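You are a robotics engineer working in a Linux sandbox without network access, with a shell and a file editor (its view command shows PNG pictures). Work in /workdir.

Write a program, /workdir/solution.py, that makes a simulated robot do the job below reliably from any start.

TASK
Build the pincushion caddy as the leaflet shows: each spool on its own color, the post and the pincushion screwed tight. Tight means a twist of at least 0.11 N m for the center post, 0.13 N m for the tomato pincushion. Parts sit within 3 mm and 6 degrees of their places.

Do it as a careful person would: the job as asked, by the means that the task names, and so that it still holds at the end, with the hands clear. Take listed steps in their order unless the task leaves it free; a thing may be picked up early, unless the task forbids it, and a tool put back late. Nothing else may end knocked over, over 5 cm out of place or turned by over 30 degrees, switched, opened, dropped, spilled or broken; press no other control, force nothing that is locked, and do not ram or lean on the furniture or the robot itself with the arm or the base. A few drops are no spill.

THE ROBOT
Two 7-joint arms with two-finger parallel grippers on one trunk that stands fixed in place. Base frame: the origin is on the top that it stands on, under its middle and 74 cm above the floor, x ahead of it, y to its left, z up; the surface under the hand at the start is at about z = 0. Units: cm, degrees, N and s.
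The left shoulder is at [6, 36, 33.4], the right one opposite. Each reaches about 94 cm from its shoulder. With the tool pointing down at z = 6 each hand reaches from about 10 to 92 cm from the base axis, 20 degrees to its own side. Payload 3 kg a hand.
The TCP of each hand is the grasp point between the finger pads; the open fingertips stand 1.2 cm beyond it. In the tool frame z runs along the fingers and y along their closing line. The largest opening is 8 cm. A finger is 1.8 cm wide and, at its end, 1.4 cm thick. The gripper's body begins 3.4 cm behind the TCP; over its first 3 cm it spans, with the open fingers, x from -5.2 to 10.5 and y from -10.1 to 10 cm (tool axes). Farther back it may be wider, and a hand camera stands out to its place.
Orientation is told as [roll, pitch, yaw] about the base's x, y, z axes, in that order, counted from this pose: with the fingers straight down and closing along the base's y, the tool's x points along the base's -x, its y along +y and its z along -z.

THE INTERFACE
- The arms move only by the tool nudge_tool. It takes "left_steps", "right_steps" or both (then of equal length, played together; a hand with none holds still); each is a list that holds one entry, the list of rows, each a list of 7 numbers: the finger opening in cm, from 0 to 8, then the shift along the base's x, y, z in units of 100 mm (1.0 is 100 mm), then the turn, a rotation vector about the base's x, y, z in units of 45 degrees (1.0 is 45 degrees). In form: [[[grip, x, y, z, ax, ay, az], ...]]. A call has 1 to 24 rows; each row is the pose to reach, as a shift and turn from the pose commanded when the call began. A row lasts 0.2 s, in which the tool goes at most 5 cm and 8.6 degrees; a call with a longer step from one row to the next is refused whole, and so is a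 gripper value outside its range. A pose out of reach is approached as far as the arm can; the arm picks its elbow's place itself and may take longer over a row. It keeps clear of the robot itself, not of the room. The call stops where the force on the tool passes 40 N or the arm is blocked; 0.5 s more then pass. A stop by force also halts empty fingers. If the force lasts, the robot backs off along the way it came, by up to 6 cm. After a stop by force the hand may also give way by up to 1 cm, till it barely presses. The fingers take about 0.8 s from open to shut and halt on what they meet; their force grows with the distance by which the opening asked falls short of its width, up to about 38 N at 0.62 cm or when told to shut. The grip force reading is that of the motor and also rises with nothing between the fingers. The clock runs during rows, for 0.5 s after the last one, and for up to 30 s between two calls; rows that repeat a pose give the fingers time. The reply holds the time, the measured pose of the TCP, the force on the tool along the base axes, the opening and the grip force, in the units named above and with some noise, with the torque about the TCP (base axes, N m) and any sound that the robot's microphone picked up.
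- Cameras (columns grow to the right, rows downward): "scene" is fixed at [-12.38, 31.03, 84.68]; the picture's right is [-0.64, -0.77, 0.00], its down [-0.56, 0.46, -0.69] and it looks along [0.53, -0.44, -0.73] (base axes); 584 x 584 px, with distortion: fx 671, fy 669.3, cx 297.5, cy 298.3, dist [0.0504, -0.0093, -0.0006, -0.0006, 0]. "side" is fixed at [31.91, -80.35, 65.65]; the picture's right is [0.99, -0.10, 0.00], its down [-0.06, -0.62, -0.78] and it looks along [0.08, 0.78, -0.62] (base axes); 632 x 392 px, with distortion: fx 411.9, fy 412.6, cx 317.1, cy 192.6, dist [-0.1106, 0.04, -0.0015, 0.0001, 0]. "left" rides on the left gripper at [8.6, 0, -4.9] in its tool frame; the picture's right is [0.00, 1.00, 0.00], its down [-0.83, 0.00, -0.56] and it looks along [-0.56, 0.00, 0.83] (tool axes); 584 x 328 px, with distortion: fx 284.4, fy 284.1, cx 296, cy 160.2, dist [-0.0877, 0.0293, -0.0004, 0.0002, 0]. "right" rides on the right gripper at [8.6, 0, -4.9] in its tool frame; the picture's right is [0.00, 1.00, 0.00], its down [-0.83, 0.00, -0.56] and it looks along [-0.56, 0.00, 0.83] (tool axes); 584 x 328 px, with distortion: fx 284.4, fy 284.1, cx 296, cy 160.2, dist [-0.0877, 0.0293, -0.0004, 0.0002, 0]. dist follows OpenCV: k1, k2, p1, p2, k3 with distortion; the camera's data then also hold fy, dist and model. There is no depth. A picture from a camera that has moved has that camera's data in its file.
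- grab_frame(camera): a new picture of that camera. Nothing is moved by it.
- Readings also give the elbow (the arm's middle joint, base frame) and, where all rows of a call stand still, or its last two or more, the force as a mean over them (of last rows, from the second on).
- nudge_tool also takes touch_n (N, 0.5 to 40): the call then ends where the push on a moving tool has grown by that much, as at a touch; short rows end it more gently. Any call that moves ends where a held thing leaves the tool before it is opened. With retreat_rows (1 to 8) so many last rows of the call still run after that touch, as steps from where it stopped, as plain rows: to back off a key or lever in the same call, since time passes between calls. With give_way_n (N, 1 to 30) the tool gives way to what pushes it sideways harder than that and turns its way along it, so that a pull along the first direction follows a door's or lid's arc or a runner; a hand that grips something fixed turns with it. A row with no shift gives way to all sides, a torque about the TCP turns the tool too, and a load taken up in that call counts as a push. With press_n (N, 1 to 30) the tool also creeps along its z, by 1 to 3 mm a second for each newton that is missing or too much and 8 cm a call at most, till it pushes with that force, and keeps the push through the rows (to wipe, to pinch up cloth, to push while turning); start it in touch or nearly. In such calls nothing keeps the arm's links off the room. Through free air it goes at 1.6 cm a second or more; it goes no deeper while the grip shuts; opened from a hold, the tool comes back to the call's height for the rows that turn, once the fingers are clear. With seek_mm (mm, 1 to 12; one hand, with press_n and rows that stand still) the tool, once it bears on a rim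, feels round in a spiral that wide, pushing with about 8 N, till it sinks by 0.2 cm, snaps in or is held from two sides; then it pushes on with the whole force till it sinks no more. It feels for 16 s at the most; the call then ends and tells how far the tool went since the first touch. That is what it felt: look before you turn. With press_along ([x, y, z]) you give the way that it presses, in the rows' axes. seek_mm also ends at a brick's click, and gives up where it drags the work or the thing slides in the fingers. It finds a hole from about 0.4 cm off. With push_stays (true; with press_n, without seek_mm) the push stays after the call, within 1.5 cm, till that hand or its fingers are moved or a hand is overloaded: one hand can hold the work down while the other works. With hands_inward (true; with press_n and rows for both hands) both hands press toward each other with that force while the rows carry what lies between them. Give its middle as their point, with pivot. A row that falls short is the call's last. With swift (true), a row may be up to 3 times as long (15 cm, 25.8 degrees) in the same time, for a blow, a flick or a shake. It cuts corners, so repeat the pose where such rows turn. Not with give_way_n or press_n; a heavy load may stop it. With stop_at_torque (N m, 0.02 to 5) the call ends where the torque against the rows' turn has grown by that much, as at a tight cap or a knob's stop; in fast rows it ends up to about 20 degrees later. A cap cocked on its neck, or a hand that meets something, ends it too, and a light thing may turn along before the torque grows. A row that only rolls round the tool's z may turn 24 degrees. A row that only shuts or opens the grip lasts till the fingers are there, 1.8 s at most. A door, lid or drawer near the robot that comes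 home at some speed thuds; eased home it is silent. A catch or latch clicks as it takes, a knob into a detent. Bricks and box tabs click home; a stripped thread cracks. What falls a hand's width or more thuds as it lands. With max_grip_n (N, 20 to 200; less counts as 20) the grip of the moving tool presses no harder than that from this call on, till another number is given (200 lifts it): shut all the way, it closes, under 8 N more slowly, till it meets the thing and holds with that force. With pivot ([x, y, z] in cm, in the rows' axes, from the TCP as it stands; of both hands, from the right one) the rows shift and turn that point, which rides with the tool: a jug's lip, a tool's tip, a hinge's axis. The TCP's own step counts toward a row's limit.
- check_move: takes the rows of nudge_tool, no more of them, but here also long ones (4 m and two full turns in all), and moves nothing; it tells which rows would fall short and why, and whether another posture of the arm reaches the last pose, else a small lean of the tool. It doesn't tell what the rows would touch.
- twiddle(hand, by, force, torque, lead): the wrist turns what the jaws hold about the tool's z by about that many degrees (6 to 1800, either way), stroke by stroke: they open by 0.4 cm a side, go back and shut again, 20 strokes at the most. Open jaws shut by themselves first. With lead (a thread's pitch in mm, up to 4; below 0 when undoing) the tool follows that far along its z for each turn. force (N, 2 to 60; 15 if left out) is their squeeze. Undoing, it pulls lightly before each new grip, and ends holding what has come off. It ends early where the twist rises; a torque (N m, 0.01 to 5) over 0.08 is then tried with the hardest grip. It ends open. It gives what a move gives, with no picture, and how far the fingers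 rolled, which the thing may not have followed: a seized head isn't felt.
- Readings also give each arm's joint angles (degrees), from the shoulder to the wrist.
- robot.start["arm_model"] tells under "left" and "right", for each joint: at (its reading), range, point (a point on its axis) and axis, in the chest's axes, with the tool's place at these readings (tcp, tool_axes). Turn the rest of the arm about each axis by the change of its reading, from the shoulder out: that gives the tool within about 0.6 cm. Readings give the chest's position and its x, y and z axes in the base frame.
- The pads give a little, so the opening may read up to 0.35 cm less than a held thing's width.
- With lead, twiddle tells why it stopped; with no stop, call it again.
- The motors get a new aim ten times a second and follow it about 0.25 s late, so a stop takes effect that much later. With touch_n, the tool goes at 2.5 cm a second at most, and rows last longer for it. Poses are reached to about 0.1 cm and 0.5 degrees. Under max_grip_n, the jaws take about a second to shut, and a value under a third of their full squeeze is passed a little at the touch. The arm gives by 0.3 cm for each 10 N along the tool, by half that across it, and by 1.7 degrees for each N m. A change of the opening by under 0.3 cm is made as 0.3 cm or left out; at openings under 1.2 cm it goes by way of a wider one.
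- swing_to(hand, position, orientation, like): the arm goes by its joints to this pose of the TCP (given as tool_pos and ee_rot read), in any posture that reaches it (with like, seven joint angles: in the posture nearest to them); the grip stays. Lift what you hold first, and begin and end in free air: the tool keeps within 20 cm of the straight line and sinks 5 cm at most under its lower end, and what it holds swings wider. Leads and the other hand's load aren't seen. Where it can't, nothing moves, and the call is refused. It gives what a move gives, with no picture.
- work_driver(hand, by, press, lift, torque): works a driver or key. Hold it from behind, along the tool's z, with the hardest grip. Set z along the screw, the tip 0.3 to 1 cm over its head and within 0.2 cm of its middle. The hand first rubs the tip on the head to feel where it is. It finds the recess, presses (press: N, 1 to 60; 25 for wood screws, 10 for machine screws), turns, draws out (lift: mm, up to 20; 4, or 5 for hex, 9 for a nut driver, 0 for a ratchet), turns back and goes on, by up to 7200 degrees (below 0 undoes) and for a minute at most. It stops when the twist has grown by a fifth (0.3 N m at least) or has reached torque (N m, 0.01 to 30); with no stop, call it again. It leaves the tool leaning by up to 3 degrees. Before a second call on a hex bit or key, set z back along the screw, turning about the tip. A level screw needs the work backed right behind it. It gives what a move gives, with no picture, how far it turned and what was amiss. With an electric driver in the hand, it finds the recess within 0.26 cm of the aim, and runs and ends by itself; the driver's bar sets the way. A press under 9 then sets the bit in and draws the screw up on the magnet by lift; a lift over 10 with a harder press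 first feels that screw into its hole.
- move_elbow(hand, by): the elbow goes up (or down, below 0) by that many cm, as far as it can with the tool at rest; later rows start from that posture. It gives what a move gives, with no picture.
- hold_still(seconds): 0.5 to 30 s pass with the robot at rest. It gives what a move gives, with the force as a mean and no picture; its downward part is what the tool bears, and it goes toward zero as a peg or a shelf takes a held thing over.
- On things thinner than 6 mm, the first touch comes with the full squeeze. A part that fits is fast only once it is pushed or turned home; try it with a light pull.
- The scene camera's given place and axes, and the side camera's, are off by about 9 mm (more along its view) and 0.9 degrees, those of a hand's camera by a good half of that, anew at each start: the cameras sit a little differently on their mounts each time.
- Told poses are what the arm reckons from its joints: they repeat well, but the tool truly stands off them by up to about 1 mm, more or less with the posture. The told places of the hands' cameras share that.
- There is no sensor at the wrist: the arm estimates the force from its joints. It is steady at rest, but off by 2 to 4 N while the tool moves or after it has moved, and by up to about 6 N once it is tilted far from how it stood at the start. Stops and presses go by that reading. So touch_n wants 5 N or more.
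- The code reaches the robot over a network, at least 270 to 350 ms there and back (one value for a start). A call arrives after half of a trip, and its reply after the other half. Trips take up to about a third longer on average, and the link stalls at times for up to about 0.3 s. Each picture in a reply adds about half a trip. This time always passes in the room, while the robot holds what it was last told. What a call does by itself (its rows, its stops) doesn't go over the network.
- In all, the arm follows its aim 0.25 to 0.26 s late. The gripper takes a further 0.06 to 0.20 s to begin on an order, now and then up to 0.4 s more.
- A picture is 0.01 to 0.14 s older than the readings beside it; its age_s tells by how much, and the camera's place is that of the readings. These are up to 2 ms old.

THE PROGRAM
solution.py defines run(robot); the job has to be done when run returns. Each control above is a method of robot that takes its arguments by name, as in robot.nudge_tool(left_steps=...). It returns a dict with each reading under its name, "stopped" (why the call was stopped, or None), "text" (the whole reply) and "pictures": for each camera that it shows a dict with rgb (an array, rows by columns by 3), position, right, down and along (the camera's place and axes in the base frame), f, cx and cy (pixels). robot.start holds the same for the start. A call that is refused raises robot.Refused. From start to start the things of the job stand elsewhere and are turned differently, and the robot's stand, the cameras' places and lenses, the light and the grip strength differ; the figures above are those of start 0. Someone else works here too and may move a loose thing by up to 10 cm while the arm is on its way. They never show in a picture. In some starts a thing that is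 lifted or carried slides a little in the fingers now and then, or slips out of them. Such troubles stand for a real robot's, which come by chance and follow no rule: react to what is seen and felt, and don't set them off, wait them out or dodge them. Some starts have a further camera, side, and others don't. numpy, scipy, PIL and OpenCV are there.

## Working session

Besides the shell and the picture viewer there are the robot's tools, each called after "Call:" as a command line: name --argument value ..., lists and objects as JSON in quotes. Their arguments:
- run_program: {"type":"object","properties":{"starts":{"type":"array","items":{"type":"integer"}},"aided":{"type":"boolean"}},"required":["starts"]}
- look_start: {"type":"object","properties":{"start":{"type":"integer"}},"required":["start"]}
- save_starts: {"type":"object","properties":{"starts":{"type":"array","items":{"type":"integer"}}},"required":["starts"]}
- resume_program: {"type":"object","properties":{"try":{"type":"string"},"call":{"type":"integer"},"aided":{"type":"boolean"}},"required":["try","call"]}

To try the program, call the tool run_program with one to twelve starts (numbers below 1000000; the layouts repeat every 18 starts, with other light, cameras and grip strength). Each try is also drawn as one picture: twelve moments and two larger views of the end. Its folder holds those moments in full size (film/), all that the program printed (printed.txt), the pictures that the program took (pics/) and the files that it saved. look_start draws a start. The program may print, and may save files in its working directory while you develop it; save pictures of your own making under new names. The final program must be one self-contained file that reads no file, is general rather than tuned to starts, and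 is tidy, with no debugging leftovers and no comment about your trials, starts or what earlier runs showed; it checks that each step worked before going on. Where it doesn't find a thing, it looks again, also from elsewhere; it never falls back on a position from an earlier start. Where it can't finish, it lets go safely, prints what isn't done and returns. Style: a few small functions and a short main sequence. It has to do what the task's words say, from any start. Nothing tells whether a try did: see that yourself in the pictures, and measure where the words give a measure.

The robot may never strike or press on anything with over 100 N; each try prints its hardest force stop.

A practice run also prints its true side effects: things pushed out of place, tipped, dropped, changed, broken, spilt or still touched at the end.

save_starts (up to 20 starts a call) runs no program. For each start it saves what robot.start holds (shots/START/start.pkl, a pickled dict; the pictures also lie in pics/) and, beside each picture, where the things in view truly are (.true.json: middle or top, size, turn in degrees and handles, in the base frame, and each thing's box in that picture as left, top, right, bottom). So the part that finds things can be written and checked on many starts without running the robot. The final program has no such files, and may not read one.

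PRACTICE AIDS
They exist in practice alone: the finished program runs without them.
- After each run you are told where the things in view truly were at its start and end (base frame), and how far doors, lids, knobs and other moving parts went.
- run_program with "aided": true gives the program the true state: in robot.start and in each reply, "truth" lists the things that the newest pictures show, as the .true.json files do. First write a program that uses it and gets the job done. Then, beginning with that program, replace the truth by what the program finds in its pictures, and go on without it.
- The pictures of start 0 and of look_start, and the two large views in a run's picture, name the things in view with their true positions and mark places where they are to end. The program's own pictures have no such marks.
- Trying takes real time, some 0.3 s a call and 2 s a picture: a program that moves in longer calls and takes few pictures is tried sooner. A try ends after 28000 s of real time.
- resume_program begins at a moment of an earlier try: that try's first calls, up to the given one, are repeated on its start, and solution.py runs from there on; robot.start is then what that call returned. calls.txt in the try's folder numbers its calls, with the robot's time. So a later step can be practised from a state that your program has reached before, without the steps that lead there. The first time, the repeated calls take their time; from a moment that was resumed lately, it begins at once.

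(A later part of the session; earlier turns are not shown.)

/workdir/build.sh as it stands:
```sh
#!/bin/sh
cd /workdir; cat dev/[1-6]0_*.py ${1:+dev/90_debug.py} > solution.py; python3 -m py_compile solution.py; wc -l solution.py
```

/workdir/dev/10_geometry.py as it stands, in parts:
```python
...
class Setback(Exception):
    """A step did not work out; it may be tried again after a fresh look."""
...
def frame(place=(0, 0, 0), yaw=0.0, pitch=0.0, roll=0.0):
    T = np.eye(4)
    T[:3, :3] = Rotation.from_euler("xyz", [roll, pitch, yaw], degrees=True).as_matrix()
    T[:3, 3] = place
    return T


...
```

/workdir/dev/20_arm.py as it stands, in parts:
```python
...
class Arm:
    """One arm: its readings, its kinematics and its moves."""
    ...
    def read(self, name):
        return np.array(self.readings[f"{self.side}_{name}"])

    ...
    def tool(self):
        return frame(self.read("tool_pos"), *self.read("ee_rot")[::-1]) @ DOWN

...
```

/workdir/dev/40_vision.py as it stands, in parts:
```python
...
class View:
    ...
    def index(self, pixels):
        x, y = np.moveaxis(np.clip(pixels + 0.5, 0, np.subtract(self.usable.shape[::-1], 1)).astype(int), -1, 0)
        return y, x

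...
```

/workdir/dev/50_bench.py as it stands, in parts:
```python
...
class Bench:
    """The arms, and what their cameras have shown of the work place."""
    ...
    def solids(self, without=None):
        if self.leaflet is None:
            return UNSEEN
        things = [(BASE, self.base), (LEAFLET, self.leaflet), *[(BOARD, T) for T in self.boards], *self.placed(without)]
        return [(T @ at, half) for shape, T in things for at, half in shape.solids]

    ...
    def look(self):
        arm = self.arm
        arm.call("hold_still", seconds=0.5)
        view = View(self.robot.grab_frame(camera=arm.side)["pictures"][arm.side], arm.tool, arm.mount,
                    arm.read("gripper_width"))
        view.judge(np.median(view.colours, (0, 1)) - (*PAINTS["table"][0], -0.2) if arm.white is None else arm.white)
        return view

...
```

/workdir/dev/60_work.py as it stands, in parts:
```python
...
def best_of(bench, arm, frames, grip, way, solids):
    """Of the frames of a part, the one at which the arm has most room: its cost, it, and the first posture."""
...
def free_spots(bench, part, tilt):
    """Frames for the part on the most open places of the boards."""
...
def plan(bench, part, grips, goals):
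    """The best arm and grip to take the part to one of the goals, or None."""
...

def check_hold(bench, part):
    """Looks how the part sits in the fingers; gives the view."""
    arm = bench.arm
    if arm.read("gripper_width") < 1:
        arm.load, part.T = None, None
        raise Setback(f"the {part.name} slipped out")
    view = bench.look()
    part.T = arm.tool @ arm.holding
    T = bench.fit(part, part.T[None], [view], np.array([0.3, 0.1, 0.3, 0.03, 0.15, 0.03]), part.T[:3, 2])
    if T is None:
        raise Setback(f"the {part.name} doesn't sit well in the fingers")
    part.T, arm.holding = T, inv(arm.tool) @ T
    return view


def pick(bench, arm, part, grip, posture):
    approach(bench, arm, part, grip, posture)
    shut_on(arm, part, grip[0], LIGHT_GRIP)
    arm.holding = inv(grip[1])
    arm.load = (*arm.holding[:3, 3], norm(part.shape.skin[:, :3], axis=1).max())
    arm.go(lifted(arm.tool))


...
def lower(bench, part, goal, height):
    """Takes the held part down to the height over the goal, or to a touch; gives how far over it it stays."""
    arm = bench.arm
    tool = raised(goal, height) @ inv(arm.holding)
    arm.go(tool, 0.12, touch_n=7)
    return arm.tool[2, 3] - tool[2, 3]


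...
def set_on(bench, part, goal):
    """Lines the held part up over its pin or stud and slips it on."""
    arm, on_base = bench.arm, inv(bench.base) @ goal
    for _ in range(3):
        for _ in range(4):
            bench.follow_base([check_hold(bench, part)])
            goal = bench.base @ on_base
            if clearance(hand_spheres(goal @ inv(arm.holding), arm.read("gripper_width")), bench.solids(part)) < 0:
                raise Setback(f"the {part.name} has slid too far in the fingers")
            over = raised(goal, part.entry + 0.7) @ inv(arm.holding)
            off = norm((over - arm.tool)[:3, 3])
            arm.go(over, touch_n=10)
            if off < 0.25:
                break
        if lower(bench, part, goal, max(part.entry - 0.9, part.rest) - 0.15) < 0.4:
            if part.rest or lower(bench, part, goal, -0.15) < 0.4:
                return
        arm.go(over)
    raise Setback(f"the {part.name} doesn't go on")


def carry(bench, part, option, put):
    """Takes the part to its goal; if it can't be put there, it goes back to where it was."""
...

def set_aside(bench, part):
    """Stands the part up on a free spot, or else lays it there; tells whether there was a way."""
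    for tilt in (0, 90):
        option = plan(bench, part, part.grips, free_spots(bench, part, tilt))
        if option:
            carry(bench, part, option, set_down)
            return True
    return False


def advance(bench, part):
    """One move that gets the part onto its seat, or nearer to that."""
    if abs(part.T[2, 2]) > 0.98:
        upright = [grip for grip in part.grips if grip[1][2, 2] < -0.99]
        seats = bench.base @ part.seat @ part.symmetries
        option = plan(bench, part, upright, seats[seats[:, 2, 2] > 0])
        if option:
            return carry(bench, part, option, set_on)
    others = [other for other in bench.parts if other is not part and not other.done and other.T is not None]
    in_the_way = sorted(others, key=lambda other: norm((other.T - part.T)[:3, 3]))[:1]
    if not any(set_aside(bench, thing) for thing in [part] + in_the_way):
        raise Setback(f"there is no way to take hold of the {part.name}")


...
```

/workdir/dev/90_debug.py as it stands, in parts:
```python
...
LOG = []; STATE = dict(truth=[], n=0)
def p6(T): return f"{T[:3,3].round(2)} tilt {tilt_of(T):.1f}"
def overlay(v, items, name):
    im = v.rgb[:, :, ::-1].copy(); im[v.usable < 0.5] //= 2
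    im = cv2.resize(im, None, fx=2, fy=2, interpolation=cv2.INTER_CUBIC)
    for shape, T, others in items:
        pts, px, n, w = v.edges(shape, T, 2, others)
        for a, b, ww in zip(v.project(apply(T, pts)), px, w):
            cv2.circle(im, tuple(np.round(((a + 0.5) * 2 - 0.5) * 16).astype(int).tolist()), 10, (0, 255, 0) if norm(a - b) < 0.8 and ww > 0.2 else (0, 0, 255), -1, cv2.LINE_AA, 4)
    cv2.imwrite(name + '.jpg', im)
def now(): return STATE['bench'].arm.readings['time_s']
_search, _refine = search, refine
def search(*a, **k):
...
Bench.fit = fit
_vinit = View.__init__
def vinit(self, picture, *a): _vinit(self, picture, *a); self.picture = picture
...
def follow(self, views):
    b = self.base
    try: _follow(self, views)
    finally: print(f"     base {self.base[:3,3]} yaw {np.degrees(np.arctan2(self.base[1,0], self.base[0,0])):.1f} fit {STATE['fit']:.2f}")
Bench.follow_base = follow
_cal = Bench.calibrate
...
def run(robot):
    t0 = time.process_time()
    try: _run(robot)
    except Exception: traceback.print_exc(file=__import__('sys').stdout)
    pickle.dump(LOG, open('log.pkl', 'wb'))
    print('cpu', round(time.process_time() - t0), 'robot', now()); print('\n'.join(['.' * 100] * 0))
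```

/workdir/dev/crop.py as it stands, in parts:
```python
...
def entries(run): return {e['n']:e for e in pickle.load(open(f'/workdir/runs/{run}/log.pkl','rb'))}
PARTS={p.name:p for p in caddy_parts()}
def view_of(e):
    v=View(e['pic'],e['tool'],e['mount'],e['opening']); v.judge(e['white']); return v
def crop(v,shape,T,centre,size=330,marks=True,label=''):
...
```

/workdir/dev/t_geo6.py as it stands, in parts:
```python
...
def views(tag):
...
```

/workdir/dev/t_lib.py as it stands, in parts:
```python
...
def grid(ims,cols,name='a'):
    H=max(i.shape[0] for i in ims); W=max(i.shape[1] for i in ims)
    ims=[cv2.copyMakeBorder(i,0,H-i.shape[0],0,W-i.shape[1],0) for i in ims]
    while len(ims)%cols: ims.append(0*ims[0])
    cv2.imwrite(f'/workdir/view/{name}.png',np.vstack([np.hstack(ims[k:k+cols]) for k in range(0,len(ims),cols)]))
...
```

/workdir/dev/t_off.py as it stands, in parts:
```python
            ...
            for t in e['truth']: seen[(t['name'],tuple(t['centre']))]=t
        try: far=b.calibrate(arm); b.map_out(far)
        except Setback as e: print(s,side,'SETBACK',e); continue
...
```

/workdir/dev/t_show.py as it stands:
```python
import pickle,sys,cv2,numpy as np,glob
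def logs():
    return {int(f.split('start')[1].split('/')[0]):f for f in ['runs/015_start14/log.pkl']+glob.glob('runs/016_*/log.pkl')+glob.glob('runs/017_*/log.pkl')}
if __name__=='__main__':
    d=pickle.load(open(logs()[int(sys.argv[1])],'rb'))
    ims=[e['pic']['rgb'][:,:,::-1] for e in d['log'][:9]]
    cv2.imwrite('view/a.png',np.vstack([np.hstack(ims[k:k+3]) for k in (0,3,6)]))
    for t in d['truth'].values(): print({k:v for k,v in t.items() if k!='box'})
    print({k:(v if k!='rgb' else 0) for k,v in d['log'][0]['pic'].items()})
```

```bash
cd /workdir; python3 - <<'EOF'
p='dev/60_work.py'; s=open(p).read()
old=s[s.index('def check_hold('):s.index('def pick(')]
new='''def check_hold(bench, part):
    """Looks how the part sits in the fingers, where it can only slide along the pads; gives the view."""
    arm, view = bench.arm, bench.look()
    if arm.read("gripper_width") < 1:
        arm.load, part.T = None, None
        raise Setback(f"the {part.name} slipped out")
    between = copy.copy(view)
    between.usable = view.inside
    part.T, closing = arm.tool @ arm.holding, np.abs(arm.holding[1, :3])
    T = bench.fit(part, [between], np.r_[0.52 - 0.5 * closing, 0.005 + 0.2 * closing])
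    if T is None:
        raise Setback(f"the {part.name} doesn't sit well in the fingers")
    part.T, arm.holding = T, inv(arm.tool) @ T
    return view


'''
s=s.replace(old,new)
s=s.replace('''    arm.go(tool, 0.12, touch_n=7)
    return''','''    for _ in range(3):
        if arm.go(tool, 0.12, touch_n=7) < 0.3:
            break
    return''')
old=s[s.index('def set_aside('):s.index('def advance(')]
new='''def set_aside(bench, part):
    """Stands the part up on a free spot, or else lays it where it can be stood up; tells whether there was a way."""
    option = plan(bench, part, part.grips, free_spots(bench, part, 0))
    if option is None:
        spots = [best_of(bench, arm, free_spots(bench, part, 90), part.grips[1], way_in, bench.solids(part))[1]
                 for arm in bench.arms * 4]
        option = plan(bench, part, part.grips, np.reshape([T for T in spots if T is not None], (-1, 4, 4)))
    if option is not None:
        carry(bench, part, option, set_down)
    return option is not None


'''
s=s.replace(old,new)
open(p,'w').write(s)

p='dev/90_debug.py'; s=open(p).read()
old=s[s.index('_search, _refine = '):s.index('_vinit = ')]
new='''_share, _refine = colour_share, refine
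def colour_share(*a, **k):
    r = _share(*a, **k); STATE.setdefault('q', []).append(f"{STATE.get('fit', 0):.2f}/{r:.2f}"); return r
def refine(*a, **k):
    r = _refine(*a, **k); STATE['fit'] = r[1]; return r
def report(self, part, views, before, T, held, parts):
    STATE['n'] += 1; tag = f"  [{STATE['n']} {now():.0f}s] {'held' if held else 'find' if len(views) == 1 else 'map'} {part.name[:6]}"
    R = T if T is not None else before; t = None
    if R is not None and len(views) == 1:
        key = part.name.split()[-1]; tr = [t for t in STATE['truth'] if key in t['name']]
        t = min(tr, key=lambda t: norm(t['centre'] - R[:3, 3])) if tr else None
    err = f"err {(R[:3,3] - t['centre']) @ views[0].tool[:3,:3]}/{t['tilt']}" if t else ''
    moved = f"moved {(T - before)[:3,3] @ views[0].tool[:3,:3]}" if before is not None and T is not None and len(views) == 1 else ''
    print(tag, 'NONE' if T is None else p6(T), *STATE['q'], err, moved)
    if len(views) == 1 or T is None:
        v = views[-1]
        LOG.append(dict(n=STATE['n'], part=part.name, held=held, pic=v.picture, tool=v.tool, mount=v.mount, opening=v.opening, white=self.arm.white, T=R, before=before, base=self.base, truth=t, leaflet=self.leaflet, parts=parts))
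def snapshot(self): return [(None if p.T is None else p.T.copy(), p.done, p.seat) for p in self.parts]
_fit, _find = Bench.fit, Bench.find
def fit(self, part, views, spread, anywhere=False):
    before = part.T; STATE['q'] = []
    T = _fit(self, part, views, spread, anywhere)
    if spread.min() < 0.1: report(self, part, views, before, T, True, snapshot(self))
    return T
def find(self, part, views, anywhere=False):
    before = part.T; parts = snapshot(self)
    try: _find(self, part, views, anywhere)
    finally: report(self, part, views, before, part.T, False, parts)
Bench.fit, Bench.find = fit, find
_go = Arm.go
def go(self, goal, step=2.0, **k):
    r = _go(self, goal, step, **k)
    if r > 0.35 and step > 1: print(f"     go left {r:.2f} at {self.tool[:3,3]} F {self.read('contact_force')} q {np.degrees(self.joints).round()}", (self.readings['stopped'] or '')[:70])
    return r
Arm.go = go
'''
s=s.replace(old,new)
old=s[s.index('def overlay('):s.index('def now()')]
s=s.replace(old,'')
s=s.replace("; print('\\n'.join(['.' * 100] * 0))","")
s=s.replace('''    finally: print(f"     base''','''    finally:
        if STATE['fit'] < 0.8 or norm((b - self.base)[:3, 3]) > 0.1: print(f"     base''')
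open(p,'w').write(s)
EOF
cat > dev/p.sh <<'EOF'
#!/bin/sh
# compact log: drops the survey lines
grep -vE "s\] map .*tilt" /workdir/runs/$1/printed.txt | cut -c1-${2:-200}
EOF
./build.sh d; export OMP_NUM_THREADS=1 OPENBLAS_NUM_THREADS=1; sed -i 's/b.map_out(far)/b.map_out(far)/' dev/t_off.py; timeout 500 python3 dev/t_off.py 0 1 > /tmp/a & timeout 500 python3 dev/t_off.py 1 1; wait; cat /tmp/a
```

```text
1284 solution.py
1 l 0.02 leaf [-0.1  0.3 -0.4] boards 0.0 0.1 0321 | cen 0.1/1| pur 0.0/0| yel 0.1/0| pin 0.8/2| blu 0.1/0| pet 0.1/0| pin 0.3/0 30
1 r 0.01 leaf [-0.1 -0.6 -0.5] boards 0.1 0.1 0321 | cen 0.1/1| pur 0.1/0| yel 0.1/0| pin 0.3/2| blu 0.1/0| pet 0.1/0| pin 0.2/0 26
3 l 0.02 leaf [-0.1  0.4 -0. ] boards 0.1 0.0 0321 | cen 0.1/0| pur 0.2/0| yel 0.1/0| pin 0.1/0| blu 0.1/0| pet 0.0/0| pin 0.1/0 26
3 r 0.00 leaf [-0.1 -0.3  0.3] boards 0.0 0.4 0321 | cen 0.2/0| pur 0.1/0| yel 0.1/0| pin 0.1/0| blu 0.1/0| pet 0.1/0| pin 0.1/0 22
6 l 0.02 leaf [-0.1  0.7  0.3] boards 0.0 0.3 0321 | cen 0.1/0| pur 0.1/1| yel 0.1/0| pin 0.2/0| blu 0.2/1| pet 0.0/0| pin 0.1/16 25
6 r 0.01 leaf [-0.  -0.2  0.2] boards 0.1 0.2 0321 | cen 0.1/0| pur 0.1/2| yel 0.3/0| pin 0.1/0| blu 0.7/5| pet 0.1/0| pin 0.1/14 21
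22 l 0.01 leaf [-0.  -0.2  0.1] boards 0.4 0.1 0321 | cen 0.1/0| pur 0.1/0| yel 0.2/5| pin 0.1/0| blu 0.1/0| pet 0.1/0| pin 0.1/0 25
22 r 0.00 leaf [ 0.  -0.2  0. ] boards 0.4 0.1 0321 | cen 0.1/0| pur 0.0/0| yel 0.1/4| pin 0.1/0| blu 0.0/0| pet 0.1/0| pin 0.2/0 27
26 l 0.02 leaf [-0.6 -0.2 -1.8] boards 0.4 0.1 0321 | cen 0.1/0| pur 0.1/3| yel 0.0/0| pin 0.1/1| blu 0.1/0| pet 0.1/0| pin 0.1/0 27
26 r 0.01 leaf [-0.2 -0.3  0.3] boards 0.3 0.1 0321 | cen 0.1/0| pur 0.3/3| yel 0.1/0| pin 0.0/2| blu 0.1/0| pet 0.1/0| pin 0.1/0 31
28 l 0.02 leaf [ 0.  -0.5 -0.2] boards 0.1 0.3 0321 | cen 0.2/3| pur 0.1/0| yel 0.1/0| pin 0.1/0| blu 0.0/1| pet 0.1/0| pin 0.2/6 29
28 r 0.01 leaf [-0.  -0.6 -0.3] boards 0.1 0.4 0321 | cen 0.1/1| pur 0.1/0| yel 0.1/3| pin 0.1/0| blu 0.1/1| pet 0.1/0| pin 0.2/8 31
30 l 0.01 leaf [-0.  -0.4 -0.2] boards 0.2 0.1 0321 | cen 0.1/0| pur 0.1/0| yel 0.1/0| pin 0.1/1| blu 0.1/0| pet 0.1/0| pin 0.3/0 35
30 r 0.02 leaf [ 0.  -0.5 -0.2] boards 0.2 0.1 0321 | cen 0.2/0| pur 0.0/0| yel 0.1/0| pin 0.1/1| blu 0.2/0| pet 0.2/0| pin 0.1/0 28
33 l 0.03 leaf [ 0.  -0.4  0. ] boards 0.1 0.1 0321 | cen 0.1/0| pur 0.0/2| yel 0.0/0| pin 0.1/0| blu 0.1/0| pet 0.1/0| pin 0.2/0 33
33 r 0.01 leaf [-0.1 -0.5 -0. ] boards 0.1 0.1 0321 | cen 0.1/1| pur 0.1/2| yel 0.1/0| pin 0.1/0| blu 0.1/0| pet 0.1/0| pin 0.1/0 29
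35 l 0.04 leaf [-0.  -0.2  0.2] boards 0.1 0.0 0321 | cen 0.1/0| pur 0.1/0| yel 0.1/0| pin 0.0/0| blu 0.1/1| pet 0.1/0| pin 0.0/0 29
0 l 0.02 leaf [ 0.   0.1 -0.2] boards 0.1 0.0 0321 | cen 0.3/2| pur 0.1/0| yel 0.1/0| pin 0.1/0| blu 0.1/0| pet 0.2/0| pin 0.1/0 29
0 r 0.02 leaf [-0.1 -0.3 -0.2] boards 0.1 0.1 0321 | cen 0.2/2| pur 0.1/0| yel 0.1/0| pin 0.1/0| blu 0.1/0| pet 0.2/0| pin 0.1/0 26
2 l 0.01 leaf [ 0.   0.5 -0.1] boards 0.1 0.1 0321 | cen 0.1/0| pur 0.1/0| yel 0.1/0| pin 0.1/0| blu 0.1/0| pet 0.1/0| pin 0.2/0 26
2 r 0.03 leaf [-0.  -0.4 -0.3] boards 0.0 0.1 0321 | cen 0.2/0| pur 0.2/0| yel 0.2/6| pin 0.2/0| blu 0.1/0| pet 0.1/0| pin 0.1/0 21
5 l 0.02 leaf [-0.1  0.6  0.1] boards 0.3 0.1 0321 | cen 0.1/0| pur 0.1/3| yel 0.1/0| pin 0.0/0| blu 0.0/0| pet 0.1/0| pin 0.1/0 25
5 r 0.02 leaf [-0.  -0.1  0.1] boards 0.3 0.4 0321 | cen 0.1/0| pur 0.1/2| yel 0.1/0| pin 0.0/0| blu 0.1/0| pet 0.1/0| pin 0.1/0 21
14 l 0.02 leaf [-0.1  0.3  0. ] boards 0.1 0.1 0321 | cen 0.1/2| pur 0.3/6| yel 0.1/0| pin 0.4/4| blu 0.1/0| pet 0.1/0| pin 0.1/16 23
14 r 0.01 leaf [-0.1 -0.5 -0.1] boards 0.1 0.0 0321 | cen 0.1/1| pur 0.1/1| yel 0.0/0| pin 0.8/4| blu 0.0/0| pet 0.0/0| pin 0.2/5 25
25 l 0.03 leaf [-0.  -0.3 -0.6] boards 0.2 0.0 0321 | cen 0.3/1| pur 0.1/0| yel 0.0/0| pin 0.1/0| blu 0.1/0| pet 0.2/0| pin 0.1/0 27
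25 r 0.01 leaf [-0.1 -0.5 -0.5] boards 0.3 0.1 0321 | cen 0.1/2| pur 0.0/0| yel 0.0/0| pin 0.1/0| blu 0.1/0| pet 0.1/0| pin 0.2/0 27
27 l 0.03 leaf [-0.1 -0.3 -0. ] boards 0.2 0.1 0321 | cen 0.1/0| pur 0.1/0| yel 0.1/0| pin 0.0/0| blu 0.1/0| pet 0.2/0| pin 0.2/0 29
27 r 0.02 leaf [-0.2 -0.5 -0. ] boards 0.2 0.1 0321 | cen 0.1/0| pur 0.1/0| yel 0.1/0| pin 0.1/0| blu 0.2/0| pet 0.1/0| pin 0.1/0 33
29 l 0.03 leaf [-0.1 -0.3 -0.5] boards 0.1 0.3 0321 | cen 0.8/15| pur 0.1/3| yel 0.2/0| pin 0.2/0| blu 0.1/0| pet 0.3/0| pin 0.2/0 31
29 r 0.02 leaf [-0.2 -0.2 -0.1] boards 0.1 0.1 0321 | cen 0.1/1| pur 0.1/2| yel 0.1/0| pin 0.1/0| blu 0.1/0| pet 0.0/0| pin 0.2/0 28
31 l 0.03 leaf [ 0.  -0.4 -0. ] boards 0.5 0.1 0321 | cen 0.1/0| pur 0.1/1| yel 0.1/0| pin 0.1/0| blu 0.0/0| pet 0.2/0| pin 0.2/0 29
31 r 0.03 leaf [-0.1 -0.4 -0.1] boards 0.5 0.1 0321 | cen 0.1/0| pur 0.1/3| yel 0.1/0| pin 0.1/0| blu 0.1/0| pet 0.1/0| pin 0.1/0 33
34 l 0.01 leaf [-0.1 -0.3 -0.2] boards 0.1 0.1 0321 | cen 0.0/0| pur 0.1/0| yel 0.1/0| pin 0.4/1| blu 0.1/0| pet 0.1/0| pin 0.1/0 29
34 r 0.01 leaf [-0.1 -0.5 -0.1] boards 0.1 0.2 0321 | cen 0.1/0| pur 0.1/1| yel 0.2/0| pin 0.4/2| blu 0.1/0| pet 0.0/0| pin 0.2/0 31
```

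Call:
run_program --starts '[3,9]' --aided true

```text
start 3: the program ran to its end; ended at 2345 s after 1100 calls; force stops 0; side effects: none; picture: runs/022_start3/film.png
truly, at the start (base frame, cm): silk spool middle [34.2, 17.9, 3.2], turned 76.0 degrees; silk spool middle [16.3, 29.5, 3.2], turned -117.0 degrees; silk spool middle [33.4, 12.0, 3.2], turned 162.0 degrees; silk spool middle [21.8, 20.3, 3.2], turned 121.0 degrees; petal plate middle [27.0, -18.0, 2.5], turned -90.0 degrees; center post middle [17.7, -16.3, 4.2], turned -132.0 degrees; tomato pincushion middle [10.9, -22.5, 3.1], turned -71.0 degrees; caddy leaflet middle [51.3, 2.9, 13.3], turned -89.0 degrees; caddy spool board middle [22.0, 20.5, 0.5], turned -90.0 degrees; caddy base middle [22.0, 1.0, 3.8], turned -90.0 degrees; caddy cutting mat middle [22.0, 1.0, 0.2], turned -90.0 degrees; notebook middle [48.5, -68.0, 0.7], turned -96.0 degrees
truly, at the end (base frame, cm): silk spool middle [19.2, -1.8, 3.8], turned 17.0 degrees; silk spool middle [24.9, 3.7, 3.8], turned -145.0 degrees; silk spool middle [24.9, -1.8, 3.8], turned -164.0 degrees; silk spool middle [19.2, 3.8, 3.8], turned 124.0 degrees; petal plate middle [22.1, 1.0, 6.6], turned 0.0 degrees; center post middle [22.0, 0.9, 4.9], turned 145.0 degrees; tomato pincushion middle [20.5, -14.7, 3.1], turned -164.0 degrees
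pped in row 4 (left hand): the force 
  [173 2138s] held pincus [22.03  1.01 10.84] tilt 0.3 0.64/0.53 0.65/0.59 err [ 0.2  -0.03 -0.21]/19 moved [-0.  0.  0.]
     lower to 0.60: left 1.11 dF [-1.1 -0.1  2.3] stopped in row 4 (left hand): the force 
     lower to 1.00: left -0.07 dF [-2.5 -1.8  1.3] 
     lower to -0.15: left 0.94 dF [0.4 0.7 0.8] stopped in row 4 (left hand): the force 
Setback: the pincushion doesn't go on.
  [174 2193s] map pincus [ 19.74 -13.58   3.27] tilt 0.0 0.17/-0.09 0.95/0.69  
carry pincushion set_on left grip 0 cost 2.0 to [22.05  0.93  9.  ] tilt 0.0
  [175 2204s] find pincus [ 19.74 -13.53   3.38] tilt 0.0 0.82/0.49 0.80/0.68 err [ 0.03  0.07 -0.28]/0 moved [ 0.04  0.03 -0.11]
  [176 2211s] find pincus [ 19.69 -13.54   3.3 ] tilt 0.0 0.73/0.41 0.58/0.72 err [ 0.05  0.03 -0.2 ]/0 moved [ 0.02 -0.04  0.08]
     width 5.36 20.2
  [177 2221s] held pincus [ 19.59 -13.49  15.67] tilt 13.4 0.67/0.75 0.63/0.59 err [ 0.15 -0.02 -0.27]/0 moved [ 0.05 -0.01 -0.  ]
  [178 2225s] held pincus [22.01  0.91 15.64] tilt 13.9 0.61/0.25 0.53/0.30 err [ 0.09  0.   -0.24]/0 moved [-0.01 -0.    0.02]
  [179 2230s] held pincus NONE 0.59/0.10 0.57/0.10 err [ 0.12  0.05 -0.21]/14 
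     lower to 1.00: left -0.00 dF [-0.7 -0.4 -0.5] 
     lower to -0.15: left 0.37 dF [ 0.4 -0.2  1.4] stopped in row 4 (left hand): the force 
Setback: the pincushion doesn't sit well in the fingers.
  [180 2274s] map pincus [ 20.12 -14.     3.12] tilt 0.0 0.15/-0.08 0.98/0.80  
carry pincushion set_on left grip 0 cost 1.9 to [22.07  0.95  8.95] tilt 0.0
  [181 2285s] find pincus [ 20.04 -13.92   3.38] tilt 0.0 0.82/0.67 0.84/0.64 err [ 0.1   0.   -0.28]/0 moved [ 0.11 -0.01 -0.26]
  [182 2292s] find pincus [ 20.01 -13.93   3.29] tilt 0.0 0.74/0.82 0.72/0.73 err [ 0.11 -0.04 -0.19]/0 moved [ 0.01 -0.04  0.09]
     width 5.29 20.2
  [183 2302s] held pincus [ 19.99 -13.84  15.65] tilt 12.9 0.52/0.87 0.70/0.80 err [ 0.2  -0.   -0.25]/0 moved [ 0.08 -0.03 -0.06]
  [184 2306s] held pincus [21.98  0.9  15.75] tilt 16.8 0.61/0.28 0.63/0.26 err [ 0.12  0.02 -0.25]/0 moved [ 0.04 -0.    0.02]
     base [22.04  0.96  1.7 ] yaw -0.6 fit 0.78
  [185 2312s] held pincus NONE 0.58/0.01 0.56/0.04 err [ 0.22  0.02 -0.19]/17 
     lower to 1.00: left -0.01 dF [-0.2  0.2  2.6] 
     lower to -0.15: left 0.39 dF [0.2 0.9 1. ] stopped in row 4 (left hand): the force 
Setback: the pincushion doesn't sit well in the fingers.
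Stopped: too many setbacks. Not done: pincushion
cpu 341 robot 2345.0

start 9: the program ran to its end; ended at 1715 s after 929 calls; force stops 0; side effects: none; picture: runs/022_start9/film.png
truly, at the start (base frame, cm): silk spool middle [32.5, 20.2, 3.2], turned 16.0 degrees; silk spool middle [24.1, 22.3, 3.2], turned -119.0 degrees; silk spool middle [25.9, 7.1, 3.2], turned -161.0 degrees; silk spool middle [39.3, 18.8, 3.2], turned 44.0 degrees; petal plate middle [37.4, -23.1, 2.5], turned -90.0 degrees; center post middle [21.7, -15.4, 4.2], turned -101.0 degrees; tomato pincushion middle [21.7, -23.6, 3.1], turned 145.0 degrees; caddy leaflet middle [59.4, -5.1, 13.3], turned -87.0 degrees; caddy parts board middle [32.4, -23.6, 1.1], turned -90.0 degrees; caddy base middle [32.0, -4.0, 3.8], turned -90.0 degrees; caddy cutting mat middle [32.0, -4.0, 0.2], turned -90.0 degrees; caddy spool board middle [32.1, 16.2, 0.5], turned -92.0 degrees
truly, at the end (base frame, cm): silk spool middle [29.1, -6.9, 3.8], turned 58.0 degrees; silk spool middle [34.9, -1.2, 3.8], turned 128.0 degrees; silk spool middle [34.8, -6.9, 3.8], turned -82.0 degrees; silk spool middle [29.3, -1.2, 3.8], turned -57.0 degrees; petal plate middle [32.0, -4.1, 6.6], turned -90.0 degrees; center post middle [32.0, -4.0, 4.9], turned -68.0 degrees; tomato pincushion middle [32.0, -4.0, 9.7], turned -149.0 degrees
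yaw -0.3 fit 0.79
  [85 1092s] map pincus NONE 0.86/0.01  
  [86 1104s] map pincus NONE 0.92/0.03  
  [87 1114s] map pincus NONE 1.00/0.01  
  [88 1125s] map pincus NONE 0.98/-0.05  
  [89 1139s] map pincus NONE 0.97/-0.02  
  [90 1150s] map pincus NONE 0.95/0.00  
  [91 1162s] map pincus NONE 0.94/-0.00  
Setback: the pincushion is nowhere in sight.
     base [31.94 -4.02  1.7 ] yaw -0.2 fit 0.85
  [92 1178s] map pincus NONE 0.87/0.03  
  [93 1197s] map pincus NONE 0.93/0.04  
  [94 1207s] map pincus NONE 0.99/0.05  
  [95 1218s] map pincus NONE 0.98/0.03  
  [96 1232s] map pincus NONE 1.00/0.10  
  [97 1243s] map pincus NONE 0.20/-0.07  
  [98 1256s] map pincus NONE 0.93/0.00  
Setback: the pincushion is nowhere in sight.
  [99 1270s] map pincus NONE 0.89/0.03  
  [100 1290s] map pincus NONE 0.92/0.04  
  [101 1299s] map pincus NONE 0.99/0.03  
  [102 1310s] map pincus NONE 1.00/-0.03  
  [103 1325s] map pincus NONE 0.99/0.03  
  [104 1335s] map pincus NONE 0.95/0.01  
  [105 1347s] map pincus NONE 0.96/0.00  
Setback: the pincushion is nowhere in sight.
  [106 1361s] map pincus NONE 0.91/0.02  
  [107 1382s] map pincus NONE 0.92/0.04  
  [108 1392s] map pincus NONE 0.93/0.05  
  [109 1402s] map pincus NONE 0.96/0.02  
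  [110 1417s] map pincus NONE 0.96/0.08  
  [111 1426s] map pincus NONE 0.95/0.00  
  [112 1438s] map pincus NONE 0.96/0.00  
Setback: the pincushion is nowhere in sight.
  [113 1452s] map pincus NONE 0.91/0.02  
  [114 1471s] map pincus NONE 0.92/0.03  
  [115 1481s] map pincus NONE 1.00/0.01  
  [116 1492s] map pincus NONE 0.96/0.05  
  [117 1507s] map pincus NONE 0.96/0.07  
  [118 1517s] map pincus NONE 0.40/0.01  
  [119 1529s] map pincus NONE 0.95/0.00  
Setback: the pincushion is nowhere in sight.
  [120 1543s] map pincus NONE 0.90/0.03  
  [121 1563s] map pincus NONE 0.90/0.03  
  [122 1573s] map pincus NONE 0.96/0.02  
  [123 1584s] map pincus NONE 0.96/0.02  
  [124 1598s] map pincus NONE 0.94/0.14  
  [125 1608s] map pincus NONE 0.93/0.00  
  [126 1620s] map pincus NONE 0.98/0.01  
Setback: the pincushion is nowhere in sight.
  [127 1635s] map pincus NONE 0.93/0.03  
  [128 1652s] map pincus NONE 0.96/0.04  
  [129 1662s] map pincus NONE 0.99/0.03  
  [130 1672s] map pincus NONE 0.97/0.09  
  [131 1687s] map pincus NONE 0.97/0.06  
  [132 1696s] map pincus NONE 0.97/0.01  
  [133 1709s] map pincus NONE 0.94/-0.00  
Setback: the pincushion is nowhere in sight.
Stopped: too many setbacks. Not done: pincushion
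cpu 281 robot 1715.2
```

```bash
cd /workdir; ls runs | tail -3; dev/p.sh 022_start3 170 | tail -n +12 | head -120
```

```text
021_start3
022_start3
022_start9
  [21 252s] find center [22.01  1.    5.39] tilt 0.0 0.99/0.46 0.99/0.52 err [0.01 0.01 0.01]/0 moved [-0.02  0.    0.01]
  [22 259s] find center [22.    1.04  5.43] tilt 0.0 0.93/0.76 err [ 0.02 -0.04 -0.03]/0 moved [ 0.   -0.04 -0.03]
90:0.01 90:0.06 90:inf 8:0.01 90:-0.04 90:0.00 90:-0.07 90:0.05 90:-0.01 90:-0.05 90:-0.03 90:0.00 90:0.01 90:-0.01 90:0.04 90:inf 8:-0.03 90:-0.01 90:inf 8:0.14 8:0.12 8
The center post is tight at 0.15 N m.
carry blue spool set_down right grip 0 cost 1.3 to [22.97 14.48  3.15] tilt 0.0
  [24 487s] find blue s [21.75 20.31  3.1 ] tilt 0.0 0.80/0.70 0.79/0.71 err [-0.05  0.01  0.1 ]/0 moved [0.01 0.01 0.11]
  [25 495s] find blue s [21.76 20.3   3.16] tilt 0.0 0.83/0.75 0.85/0.76 err [-0.04  0.01  0.04]/0 moved [ 0.01  0.   -0.06]
     width 2.88 16.9
  [26 505s] held blue s [21.69 20.24 14.53] tilt 2.3 0.77/0.78 0.78/0.85 err [-0.09  0.09 -0.03]/0 moved [-0.01  0.01  0.02]
  [27 511s] held blue s [22.96 14.52 14.54] tilt 2.4 0.75/0.90 0.79/0.91 err [-0.02  0.04  0.06]/0 moved [ 0.02  0.   -0.02]
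     lower to -0.15: left 0.17 dF [0.8 0.3 4.8] 
  [28 530s] find blue s [23.   14.52  3.12] tilt 0.0 0.87/0.73 err [-0.02 -0.    0.08]/0 moved [-0.03  0.01  0.05]
carry purple spool set_down left grip 3 cost 4.0 to [20.94 26.48  3.15] tilt 0.0
  [29 547s] find purple [16.18 29.57  2.88] tilt 0.0 0.83/0.67 0.83/0.77 err [-0.21  0.02  0.28]/0 moved [-0.19 -0.01  0.17]
  [30 555s] find purple [16.26 29.51  3.11] tilt 0.0 0.59/0.85 0.60/0.81 err [-0.06 -0.    0.08]/0 moved [ 0.15 -0.02 -0.2 ]
     width 2.92 20.2
  [31 565s] held purple [16.2  29.53 14.67] tilt 2.6 0.66/0.97 0.62/0.79 err [ 0.03 -0.01  0.11]/0 moved [ 0.12 -0.02  0.01]
  [32 569s] held purple [20.66 26.5  14.73] tilt 9.0 0.72/0.83 0.62/0.75 err [0.2  0.   0.27]/0 moved [ 0.14 -0.    0.16]
     lower to -0.15: left 0.31 dF [1.7 0.3 0.4] stopped in row 3 (left hand): the force 
  [33 591s] find purple [20.93 26.32  3.11] tilt 17.3 0.50/0.67 0.87/0.81 err [ 0.35 -0.18  0.57]/0 moved [-0.13 -0.12  0.15]
carry purple spool set_down right grip 0 cost 1.9 to [20.95 20.48  3.15] tilt 0.0
  [34 612s] find purple [21.48 26.49  3.12] tilt 0.0 0.77/0.72 0.86/0.73 err [-0.09  0.02  0.11]/0 moved [ 0.51 -0.2  -0.19]
     go left 1.05 at [21.83 26.63  9.05] F [ 0.7 -1.2  0.9] q [ 38.  46.  41. 102. -37.  48. -78.] 
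Setback: the hand can't get to the purple spool.
     go left 3.18 at [21.84 26.63  9.37] F [ 0.7 -0.5 -0.6] q [ 38.  45.  42. 102. -36.  48. -78.] 
     go left 9.69 at [21.84 26.63  9.36] F [ 0.9 -0.7 -0.7] q [ 38.  45.  42. 102. -36.  48. -78.] 
carry purple spool set_down left grip 3 cost 3.8 to [ 13.01 -16.49   3.15] tilt 0.0
  [41 661s] find purple [21.45 26.45  2.85] tilt 0.0 0.85/0.61 0.86/0.70 err [-0.22  0.    0.31]/0 moved [-0.27 -0.01  0.28]
  [42 670s] find purple [21.55 26.47  3.12] tilt 0.0 0.60/0.83 0.59/0.85 err [-0.04 -0.02  0.09]/0 moved [ 0.18 -0.02 -0.22]
     width 2.85 20.4
  [43 679s] held purple [21.38 26.41 14.48] tilt 5.2 0.58/0.89 0.61/0.71 err [ 0.06 -0.05  0.13]/0 moved [ 0.06 -0.01  0.17]
  [44 686s] held purple [ 12.72 -16.72  14.66] tilt 10.9 0.73/0.87 0.70/0.86 err [0.2  0.04 0.23]/0 moved [0.15 0.   0.12]
     lower to -0.15: left 0.39 dF [0.1 0.3 1. ] stopped in row 4 (left hand): the force 
  [45 708s] find purple [ 13.26 -16.62   3.06] tilt 16.4 0.20/0.34 0.94/0.92 err [ 0.28 -0.15  0.54]/0 moved [-0.31 -0.25  0.13]
carry pincushion set_down left grip 1 cost 2.9 to [ 19.01 -18.48   3.09] tilt 0.0
  [46 724s] find pincus [ 10.8  -22.66   3.1 ] tilt 0.0 0.85/0.73 0.86/0.73 err [-0.17 -0.    0.08]/0 moved [-0.1  -0.06  0.19]
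  [47 731s] find pincus [ 10.96 -22.3    3.28] tilt 0.0 0.78/0.40 0.74/0.34 err [ 0.11 -0.05 -0.25]/0 moved [ 0.28 -0.05 -0.33]
     width 5.31 19.6
  [48 740s] held pincus [ 11.05 -22.06  16.09] tilt 5.8 0.33/0.82 0.50/0.79 err [ 0.25 -0.02 -0.66]/0 moved [ 0.05 -0.02 -0.4 ]
  [49 749s] held pincus [ 19.26 -18.49  16.11] tilt 0.8 0.51/0.69 0.35/0.71 err [ 0.29 -0.01 -0.7 ]/0 moved [ 0.05 -0.01 -0.06]
     lower to -0.15: left 0.71 dF [-0.4  0.5  0.6] stopped in row 5 (left hand): the force 
  [50 772s] find pincus [ 18.4  -18.49   3.2 ] tilt 0.0 0.80/0.63 0.86/0.68 err [-0.14 -0.01 -0.05]/0 moved [-0.4   0.04  0.69]
carry pincushion set_down left grip 0 cost 2.3 to [ 19.01 -18.48   3.09] tilt 0.0
  [51 785s] find pincus [ 18.59 -18.46   3.44] tilt 0.0 0.72/0.59 0.77/0.56 err [ 0.09  0.   -0.35]/0 moved [ 0.18  0.05 -0.24]
  [52 792s] find pincus [ 18.49 -18.49   3.26] tilt 0.0 0.69/0.66 0.72/0.51 err [-0.   -0.01 -0.16]/0 moved [-0.1  -0.01  0.19]
     width 5.38 20.2
  [53 801s] held pincus [ 18.61 -18.39  15.85] tilt 12.5 0.63/0.82 0.66/0.69 err [ 0.15 -0.06 -0.24]/0 moved [ 0.17 -0.01 -0.14]
  [54 805s] held pincus [ 19.22 -18.35  15.81] tilt 14.0 0.60/0.80 0.64/0.65 err [ 0.18 -0.07 -0.21]/0 moved [ 0.03 -0.   -0.01]
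     lower to -0.15: left 0.60 dF [ 0.4 -0.3  0.2] stopped in row 4 (left hand): the force 
  [55 828s] find pincus [ 18.36 -18.93   3.27] tilt 0.0 0.82/0.65 0.86/0.60 err [-0.09  0.01 -0.15]/0 moved [-0.69  0.08  0.46]
carry pincushion set_down left grip 0 cost 2.0 to [ 19.01 -18.48   3.09] tilt 0.0
  [56 841s] find pincus [ 18.42 -18.85   3.45] tilt 0.0 0.80/0.51 0.81/0.43 err [ 0.03 -0.04 -0.35]/0 moved [ 0.09 -0.05 -0.18]
  [57 848s] find pincus [ 18.34 -18.89   3.27] tilt 0.0 0.70/0.44 0.73/0.65 err [-0.05 -0.03 -0.17]/0 moved [-0.09  0.01  0.18]
     width 5.38 20.5
  [58 858s] held pincus [ 18.48 -18.78  15.66] tilt 12.2 0.50/0.72 0.59/0.68 err [ 0.17  0.06 -0.06]/0 moved [ 0.11  0.01 -0.  ]
  [59 862s] held pincus [ 19.09 -18.4   15.7 ] tilt 18.9 0.59/0.77 0.41/0.74 err [ 0.21  0.   -0.2 ]/1 moved [ 0.01 -0.02 -0.04]
     lower to -0.15: left 0.61 dF [-0.9  0.8  1.9] stopped in row 4 (left hand): the force 
  [60 884s] find pincus [ 18.13 -19.02   3.24] tilt 0.0 0.30/0.63 0.82/0.66 err [-0.11 -0.02 -0.11]/0 moved [-0.89 -0.01  0.64]
carry pincushion set_down left grip 1 cost 2.6 to [ 19.01 -18.48   3.09] tilt 0.0
  [61 897s] find pincus [ 18.09 -19.01   3.22] tilt 0.0 0.82/0.73 0.85/0.66 err [-0.15 -0.02 -0.06]/0 moved [-0.03 -0.02  0.04]
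  [62 904s] find pincus NONE 0.61/0.00 0.62/0.00 err [-0.15 -0.02 -0.06]/0 
Setback: the pincushion isn't where it was.
carry purple spool set_on left grip 0 cost 2.1 to [24.88  3.82  3.85] tilt 0.0
  [69 954s] find purple [ 13.7  -16.25   3.15] tilt 0.0 0.82/0.77 0.82/0.79 err [-0.04 -0.03  0.05]/0 moved [ 0.02 -0.01 -0.08]
  [70 961s] find purple [ 13.71 -16.23   3.18] tilt 0.0 0.91/0.69 err [-0.03 -0.01  0.02]/0 moved [ 0.    0.02 -0.03]
     width 2.88 16.6
  [71 970s] held purple [ 13.69 -16.29  14.51] tilt 1.7 0.78/0.85 0.79/0.87 err [ 0.01 -0.   -0.01]/0 moved [-0.04 -0.02  0.01]
  [72 978s] held purple [24.86  3.81 14.54] tilt 1.9 0.72/0.60 0.74/0.59 err [-0.01 -0.04 -0.04]/0 moved [ 0. -0. -0.]
  [73 984s] held purple [24.83  3.78 10.18] tilt 0.4 0.75/0.42 0.78/0.44 err [-0.02  0.04 -0.08]/2 moved [-0.  0.  0.]
     lower to 4.55: left -0.08 dF [-0.4  0.3  0.2] 
     lower to -0.15: left 0.19 dF [ 1.1 -0.9  1.3] stopped in row 24 (left hand): the force
  [74 1005s] find purple [24.85  3.8   3.87] tilt 0.0 0.87/0.36 0.88/0.41 err [-0.01 -0.05 -0.07]/0 moved [ 0.02 -0.05  0.03]
carry yellow spool set_on left grip 0 cost 1.1 to [24.8  -1.85  3.85] tilt 0.0
  [75 1012s] find yellow [33.42 12.09  3.27] tilt 0.0 0.81/0.66 0.80/0.66 err [ 0.09  0.01 -0.07]/0 moved [ 0.08  0.01 -0.01]
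  [76 1018s] find yellow [33.38 12.03  3.23] tilt 0.0 0.80/0.82 0.84/0.85 err [ 0.03 -0.03 -0.03]/0 moved [-0.07 -0.04  0.05]
     width 2.9 16.8
  [77 1028s] held yellow [33.32 12.   14.53] tilt 0.2 0.80/0.79 0.80/0.83 err [ 0.11  0.01 -0.03]/0 moved [-0.02 -0.01  0.01]
  [78 1034s] held yellow [24.84 -1.84 14.5 ] tilt 0.3 0.81/0.82 err [ 0.09 -0.02  0.  ]/0 moved [ 0.  0. -0.]
  [79 1039s] held yellow [24.73 -1.82 10.2 ] tilt 0.3 0.79/0.83 0.79/0.81 err [ 0.1  -0.02  0.  ]/0 moved [ 0. -0.  0.]
     lower to 4.55: left 0.06 dF [ 0.5 -0.1 -0.3] 
     lower to -0.15: left 0.20 dF [-1.1 -1.2 -0.3] stopped in row 24 (left hand): the force
  [80 1060s] find yellow [24.83 -1.84  3.97] tilt 0.0 0.73/0.61 0.71/0.54 err [ 0.09 -0.03 -0.17]/0 moved [ 0.01  0.   -0.09]
carry pink spool set_on left grip 0 cost 1.5 to [19.18 -1.79  3.85] tilt 0.0
  [81 1068s] find pink s [34.22 17.9   3.12] tilt 0.0 0.91/0.85 err [-0.02  0.01  0.08]/0 moved [ 0.01 -0.07  0.09]
  [82 1074s] find pink s [34.18 17.91  3.19] tilt 0.0 0.81/0.83 err [0.02 0.   0.01]/0 moved [ 0.04 -0.01 -0.07]
     width 2.94 16.9
  [83 1083s] held pink s NONE 0.76/0.00 0.83/0.00 err [ 0.02  0.09 -0.01]/0 
     lower to 1.00: left 0.06 dF [ 0.   1.9 -0.6] 
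     lower to -0.15: left 0.14 dF [-1.1 -1.4  4.5] 
Setback: the pink spool doesn't sit well in the fingers.
carry pink spool set_on left grip 0 cost 1.7 to [19.16 -1.79  3.88] tilt 0.0
  [88 1138s] find pink s [34.31 17.94  3.1 ] tilt 0.0 0.88/0.86 err [0.   0.04 0.1 ]/0 moved [-0.06  0.01  0.24]
  [89 1144s] find pink s [34.25 17.93  3.19] tilt 0.0 0.80/0.85 err [0.06 0.01 0.01]/0 moved [ 0.06 -0.03 -0.09]
     width 2.94 16.6
  [90 1154s] held pink s NONE 0.79/0.00 0.83/0.00 err [-0.04 -0.    0.03]/0 
     lower to 1.00: left -0.07 dF [0.1 0.3 1.9] 
     lower to -0.15: left 0.28 dF [-0.4  0.4  0.9] stopped in row 10 (left hand): the force
Setback: the pink spool doesn't sit well in the fingers.
carry pink spool set_on right grip 0 cost 1.9 to [19.2  -1.81  3.85] tilt 0.0
  [95 1214s] find pink s [34.22 17.98  3.19] tilt 0.0 0.88/0.78 err [ 0.01 -0.03  0.01]/0 moved [0.07 0.12 0.05]
  [96 1220s] find pink s [34.21 18.    3.16] tilt 0.0 0.86/0.83 err [-0.   -0.01  0.04]/0 moved [-0.01  0.01  0.02]
     width 2.92 16.6
  [97 1230s] held pink s [34.19 18.   14.57] tilt 0.2 0.85/0.86 err [0.01 0.01 0.03]/0 moved [ 0.06 -0.   -0.01]
  [98 1234s] held pink s [19.09 -1.84 14.6 ] tilt 0.4 0.79/0.54 0.80/0.50 err [ 0.03 -0.03  0.  ]/0 moved [ 0.02  0.   -0.01]
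  [99 1240s] held pink s [19.2  -1.83 10.19] tilt 0.6 0.87/0.37 0.80/0.46 err [ 0.01 -0.03  0.01]/0 moved [ 0.01  0.   -0.01]
     lower to 4.55: left -0.08 dF [-0.1  1.1 -0.2] 
     lower to -0.15: left 0.15 dF [-0.1 -0.7  2.8] stopped in row 24 (right hand): the forc
  [100 1261s] find pink s [19.16 -1.84  3.89] tilt 0.0 0.85/0.46 0.84/0.40 err [ 0.05 -0.02 -0.09]/0 moved [ 0.   -0.02 -0.01]
carry blue spool set_on right grip 0 cost 1.0 to [19.2   3.82  3.86] tilt 0.0
  [101 1269s] find blue s [23.04 14.55  3.1 ] tilt 0.0 0.85/0.82 err [-0.07  0.01  0.1 ]/0 moved [0.   0.04 0.13]
  [102 1275s] find blue s [23.05 14.51  3.15] tilt 0.0 0.85/0.91 err [-0.04 -0.02  0.05]/0 moved [ 0.02 -0.03 -0.05]
     width 2.92 16.3
  [103 1284s] held blue s [23.   14.53 14.59] tilt 2.3 0.84/0.89 err [-0.02  0.02  0.01]/0 moved [ 0.    0.01 -0.01]
     lower to 1.00: left 0.96 dF [0.  0.8 0.4] stopped in row 4 (right hand): the force
     lower to -0.15: left 2.13 dF [-0.4 -1.  -0.3] stopped in row 3 (right hand): the force
Setback: the right arm was stopped: stopped (right hand): the held thing left the tool; the commanded pose is now the measured one.
carry blue spool set_on right grip 0 cost 1.4 to [19.22  3.83  3.84] tilt 0.0
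  [107 1335s] find blue s [23.   14.23  3.05] tilt 0.0 0.88/0.81 err [-0.02  0.02  0.15]/0 moved [-0.05 -0.01  0.13]
  [108 1341s] find blue s [22.97 14.24  3.15] tilt 0.0 0.85/0.89 err [0.   0.05 0.05]/0 moved [ 0.02  0.03 -0.1 ]
     width 2.85 16.7
```

```bash
cd /workdir; grep -h "^90:" runs/022*/printed.txt | cut -c1-420; cat > dev/t_x.py <<'EOF'
import sys; sys.path.insert(0,'/workdir/dev')
from crop import *
E=entries('022_start3'); ims=[]
for n in (46,47,48,51,52,53,179,177):
    e=E[n]; v=view_of(e); c=np.array(e['truth']['centre']); v.usable=v.inside; print(n,e['truth'])
    ims.append(crop(v,PARTS[e['part']].shape,frame(c),c,size=380,label=str(n)))
grid(ims,4)
EOF
python3 dev/t_x.py | cut -c1-200
```

```text
90:0.01 90:0.06 90:inf 8:0.01 90:-0.04 90:0.00 90:-0.07 90:0.05 90:-0.01 90:-0.05 90:-0.03 90:0.00 90:0.01 90:-0.01 90:0.04 90:inf 8:-0.03 90:-0.01 90:inf 8:0.14 8:0.12 8:0.15 8:0.15   [23 463s] find center [22.02  1.    4.89] tilt 0.0 1.00/0.56 err [0.02 0.01 0.01]/0 moved [0.01 0.05 0.54]
90:-0.01 90:-0.03 90:-0.01 90:0.04 90:0.03 90:-0.02 90:-0.02 90:0.02 90:-0.02 90:-0.03 90:-0.02 90:-0.02 90:-0.06 90:-0.03 90:-0.02 90:inf 8:0.15 8:0.26   [23 424s] find center [32.04 -3.98  4.83] tilt 0.0 0.86/0.65 0.85/0.50 err [0.03 0.02 0.07]/0 moved [-0.   -0.01  0.53]
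46 {'name': 'tomato pincushion', 'centre': [10.9, -22.5, 3.1], 'size': [5.5, 5.5, 4.2], 'yaw': -71.0, 'tilt': 0, 'foot_top_z': [1.0, 5.3]}
47 {'name': 'tomato pincushion', 'centre': [10.9, -22.5, 3.1], 'size': [5.5, 5.5, 4.2], 'yaw': -71.0, 'tilt': 0, 'foot_top_z': [1.0, 5.3]}
48 {'name': 'tomato pincushion', 'centre': [10.8, -22.5, 15.6], 'size': [5.5, 5.5, 4.2], 'yaw': -71.0, 'tilt': 0, 'foot_top_z': [13.5, 17.7]}
51 {'name': 'tomato pincushion', 'centre': [18.5, -18.5, 3.1], 'size': [5.5, 5.5, 4.2], 'yaw': -130.0, 'tilt': 0, 'foot_top_z': [1.0, 5.3]}
52 {'name': 'tomato pincushion', 'centre': [18.5, -18.5, 3.1], 'size': [5.5, 5.5, 4.2], 'yaw': -130.0, 'tilt': 0, 'foot_top_z': [1.0, 5.3]}
53 {'name': 'tomato pincushion', 'centre': [18.5, -18.5, 15.6], 'size': [5.5, 5.5, 4.2], 'yaw': -130.0, 'tilt': 0, 'foot_top_z': [13.5, 17.7]}
179 {'name': 'tomato pincushion', 'centre': [22.2, 0.9, 10.8], 'size': [5.5, 5.5, 4.2], 'yaw': -118.0, 'tilt': 14, 'foot_top_z': [7.9, 13.7]}
177 {'name': 'tomato pincushion', 'centre': [19.7, -13.6, 15.4], 'size': [5.5, 5.5, 4.2], 'yaw': -165.0, 'tilt': 0, 'foot_top_z': [13.3, 17.6]}
```

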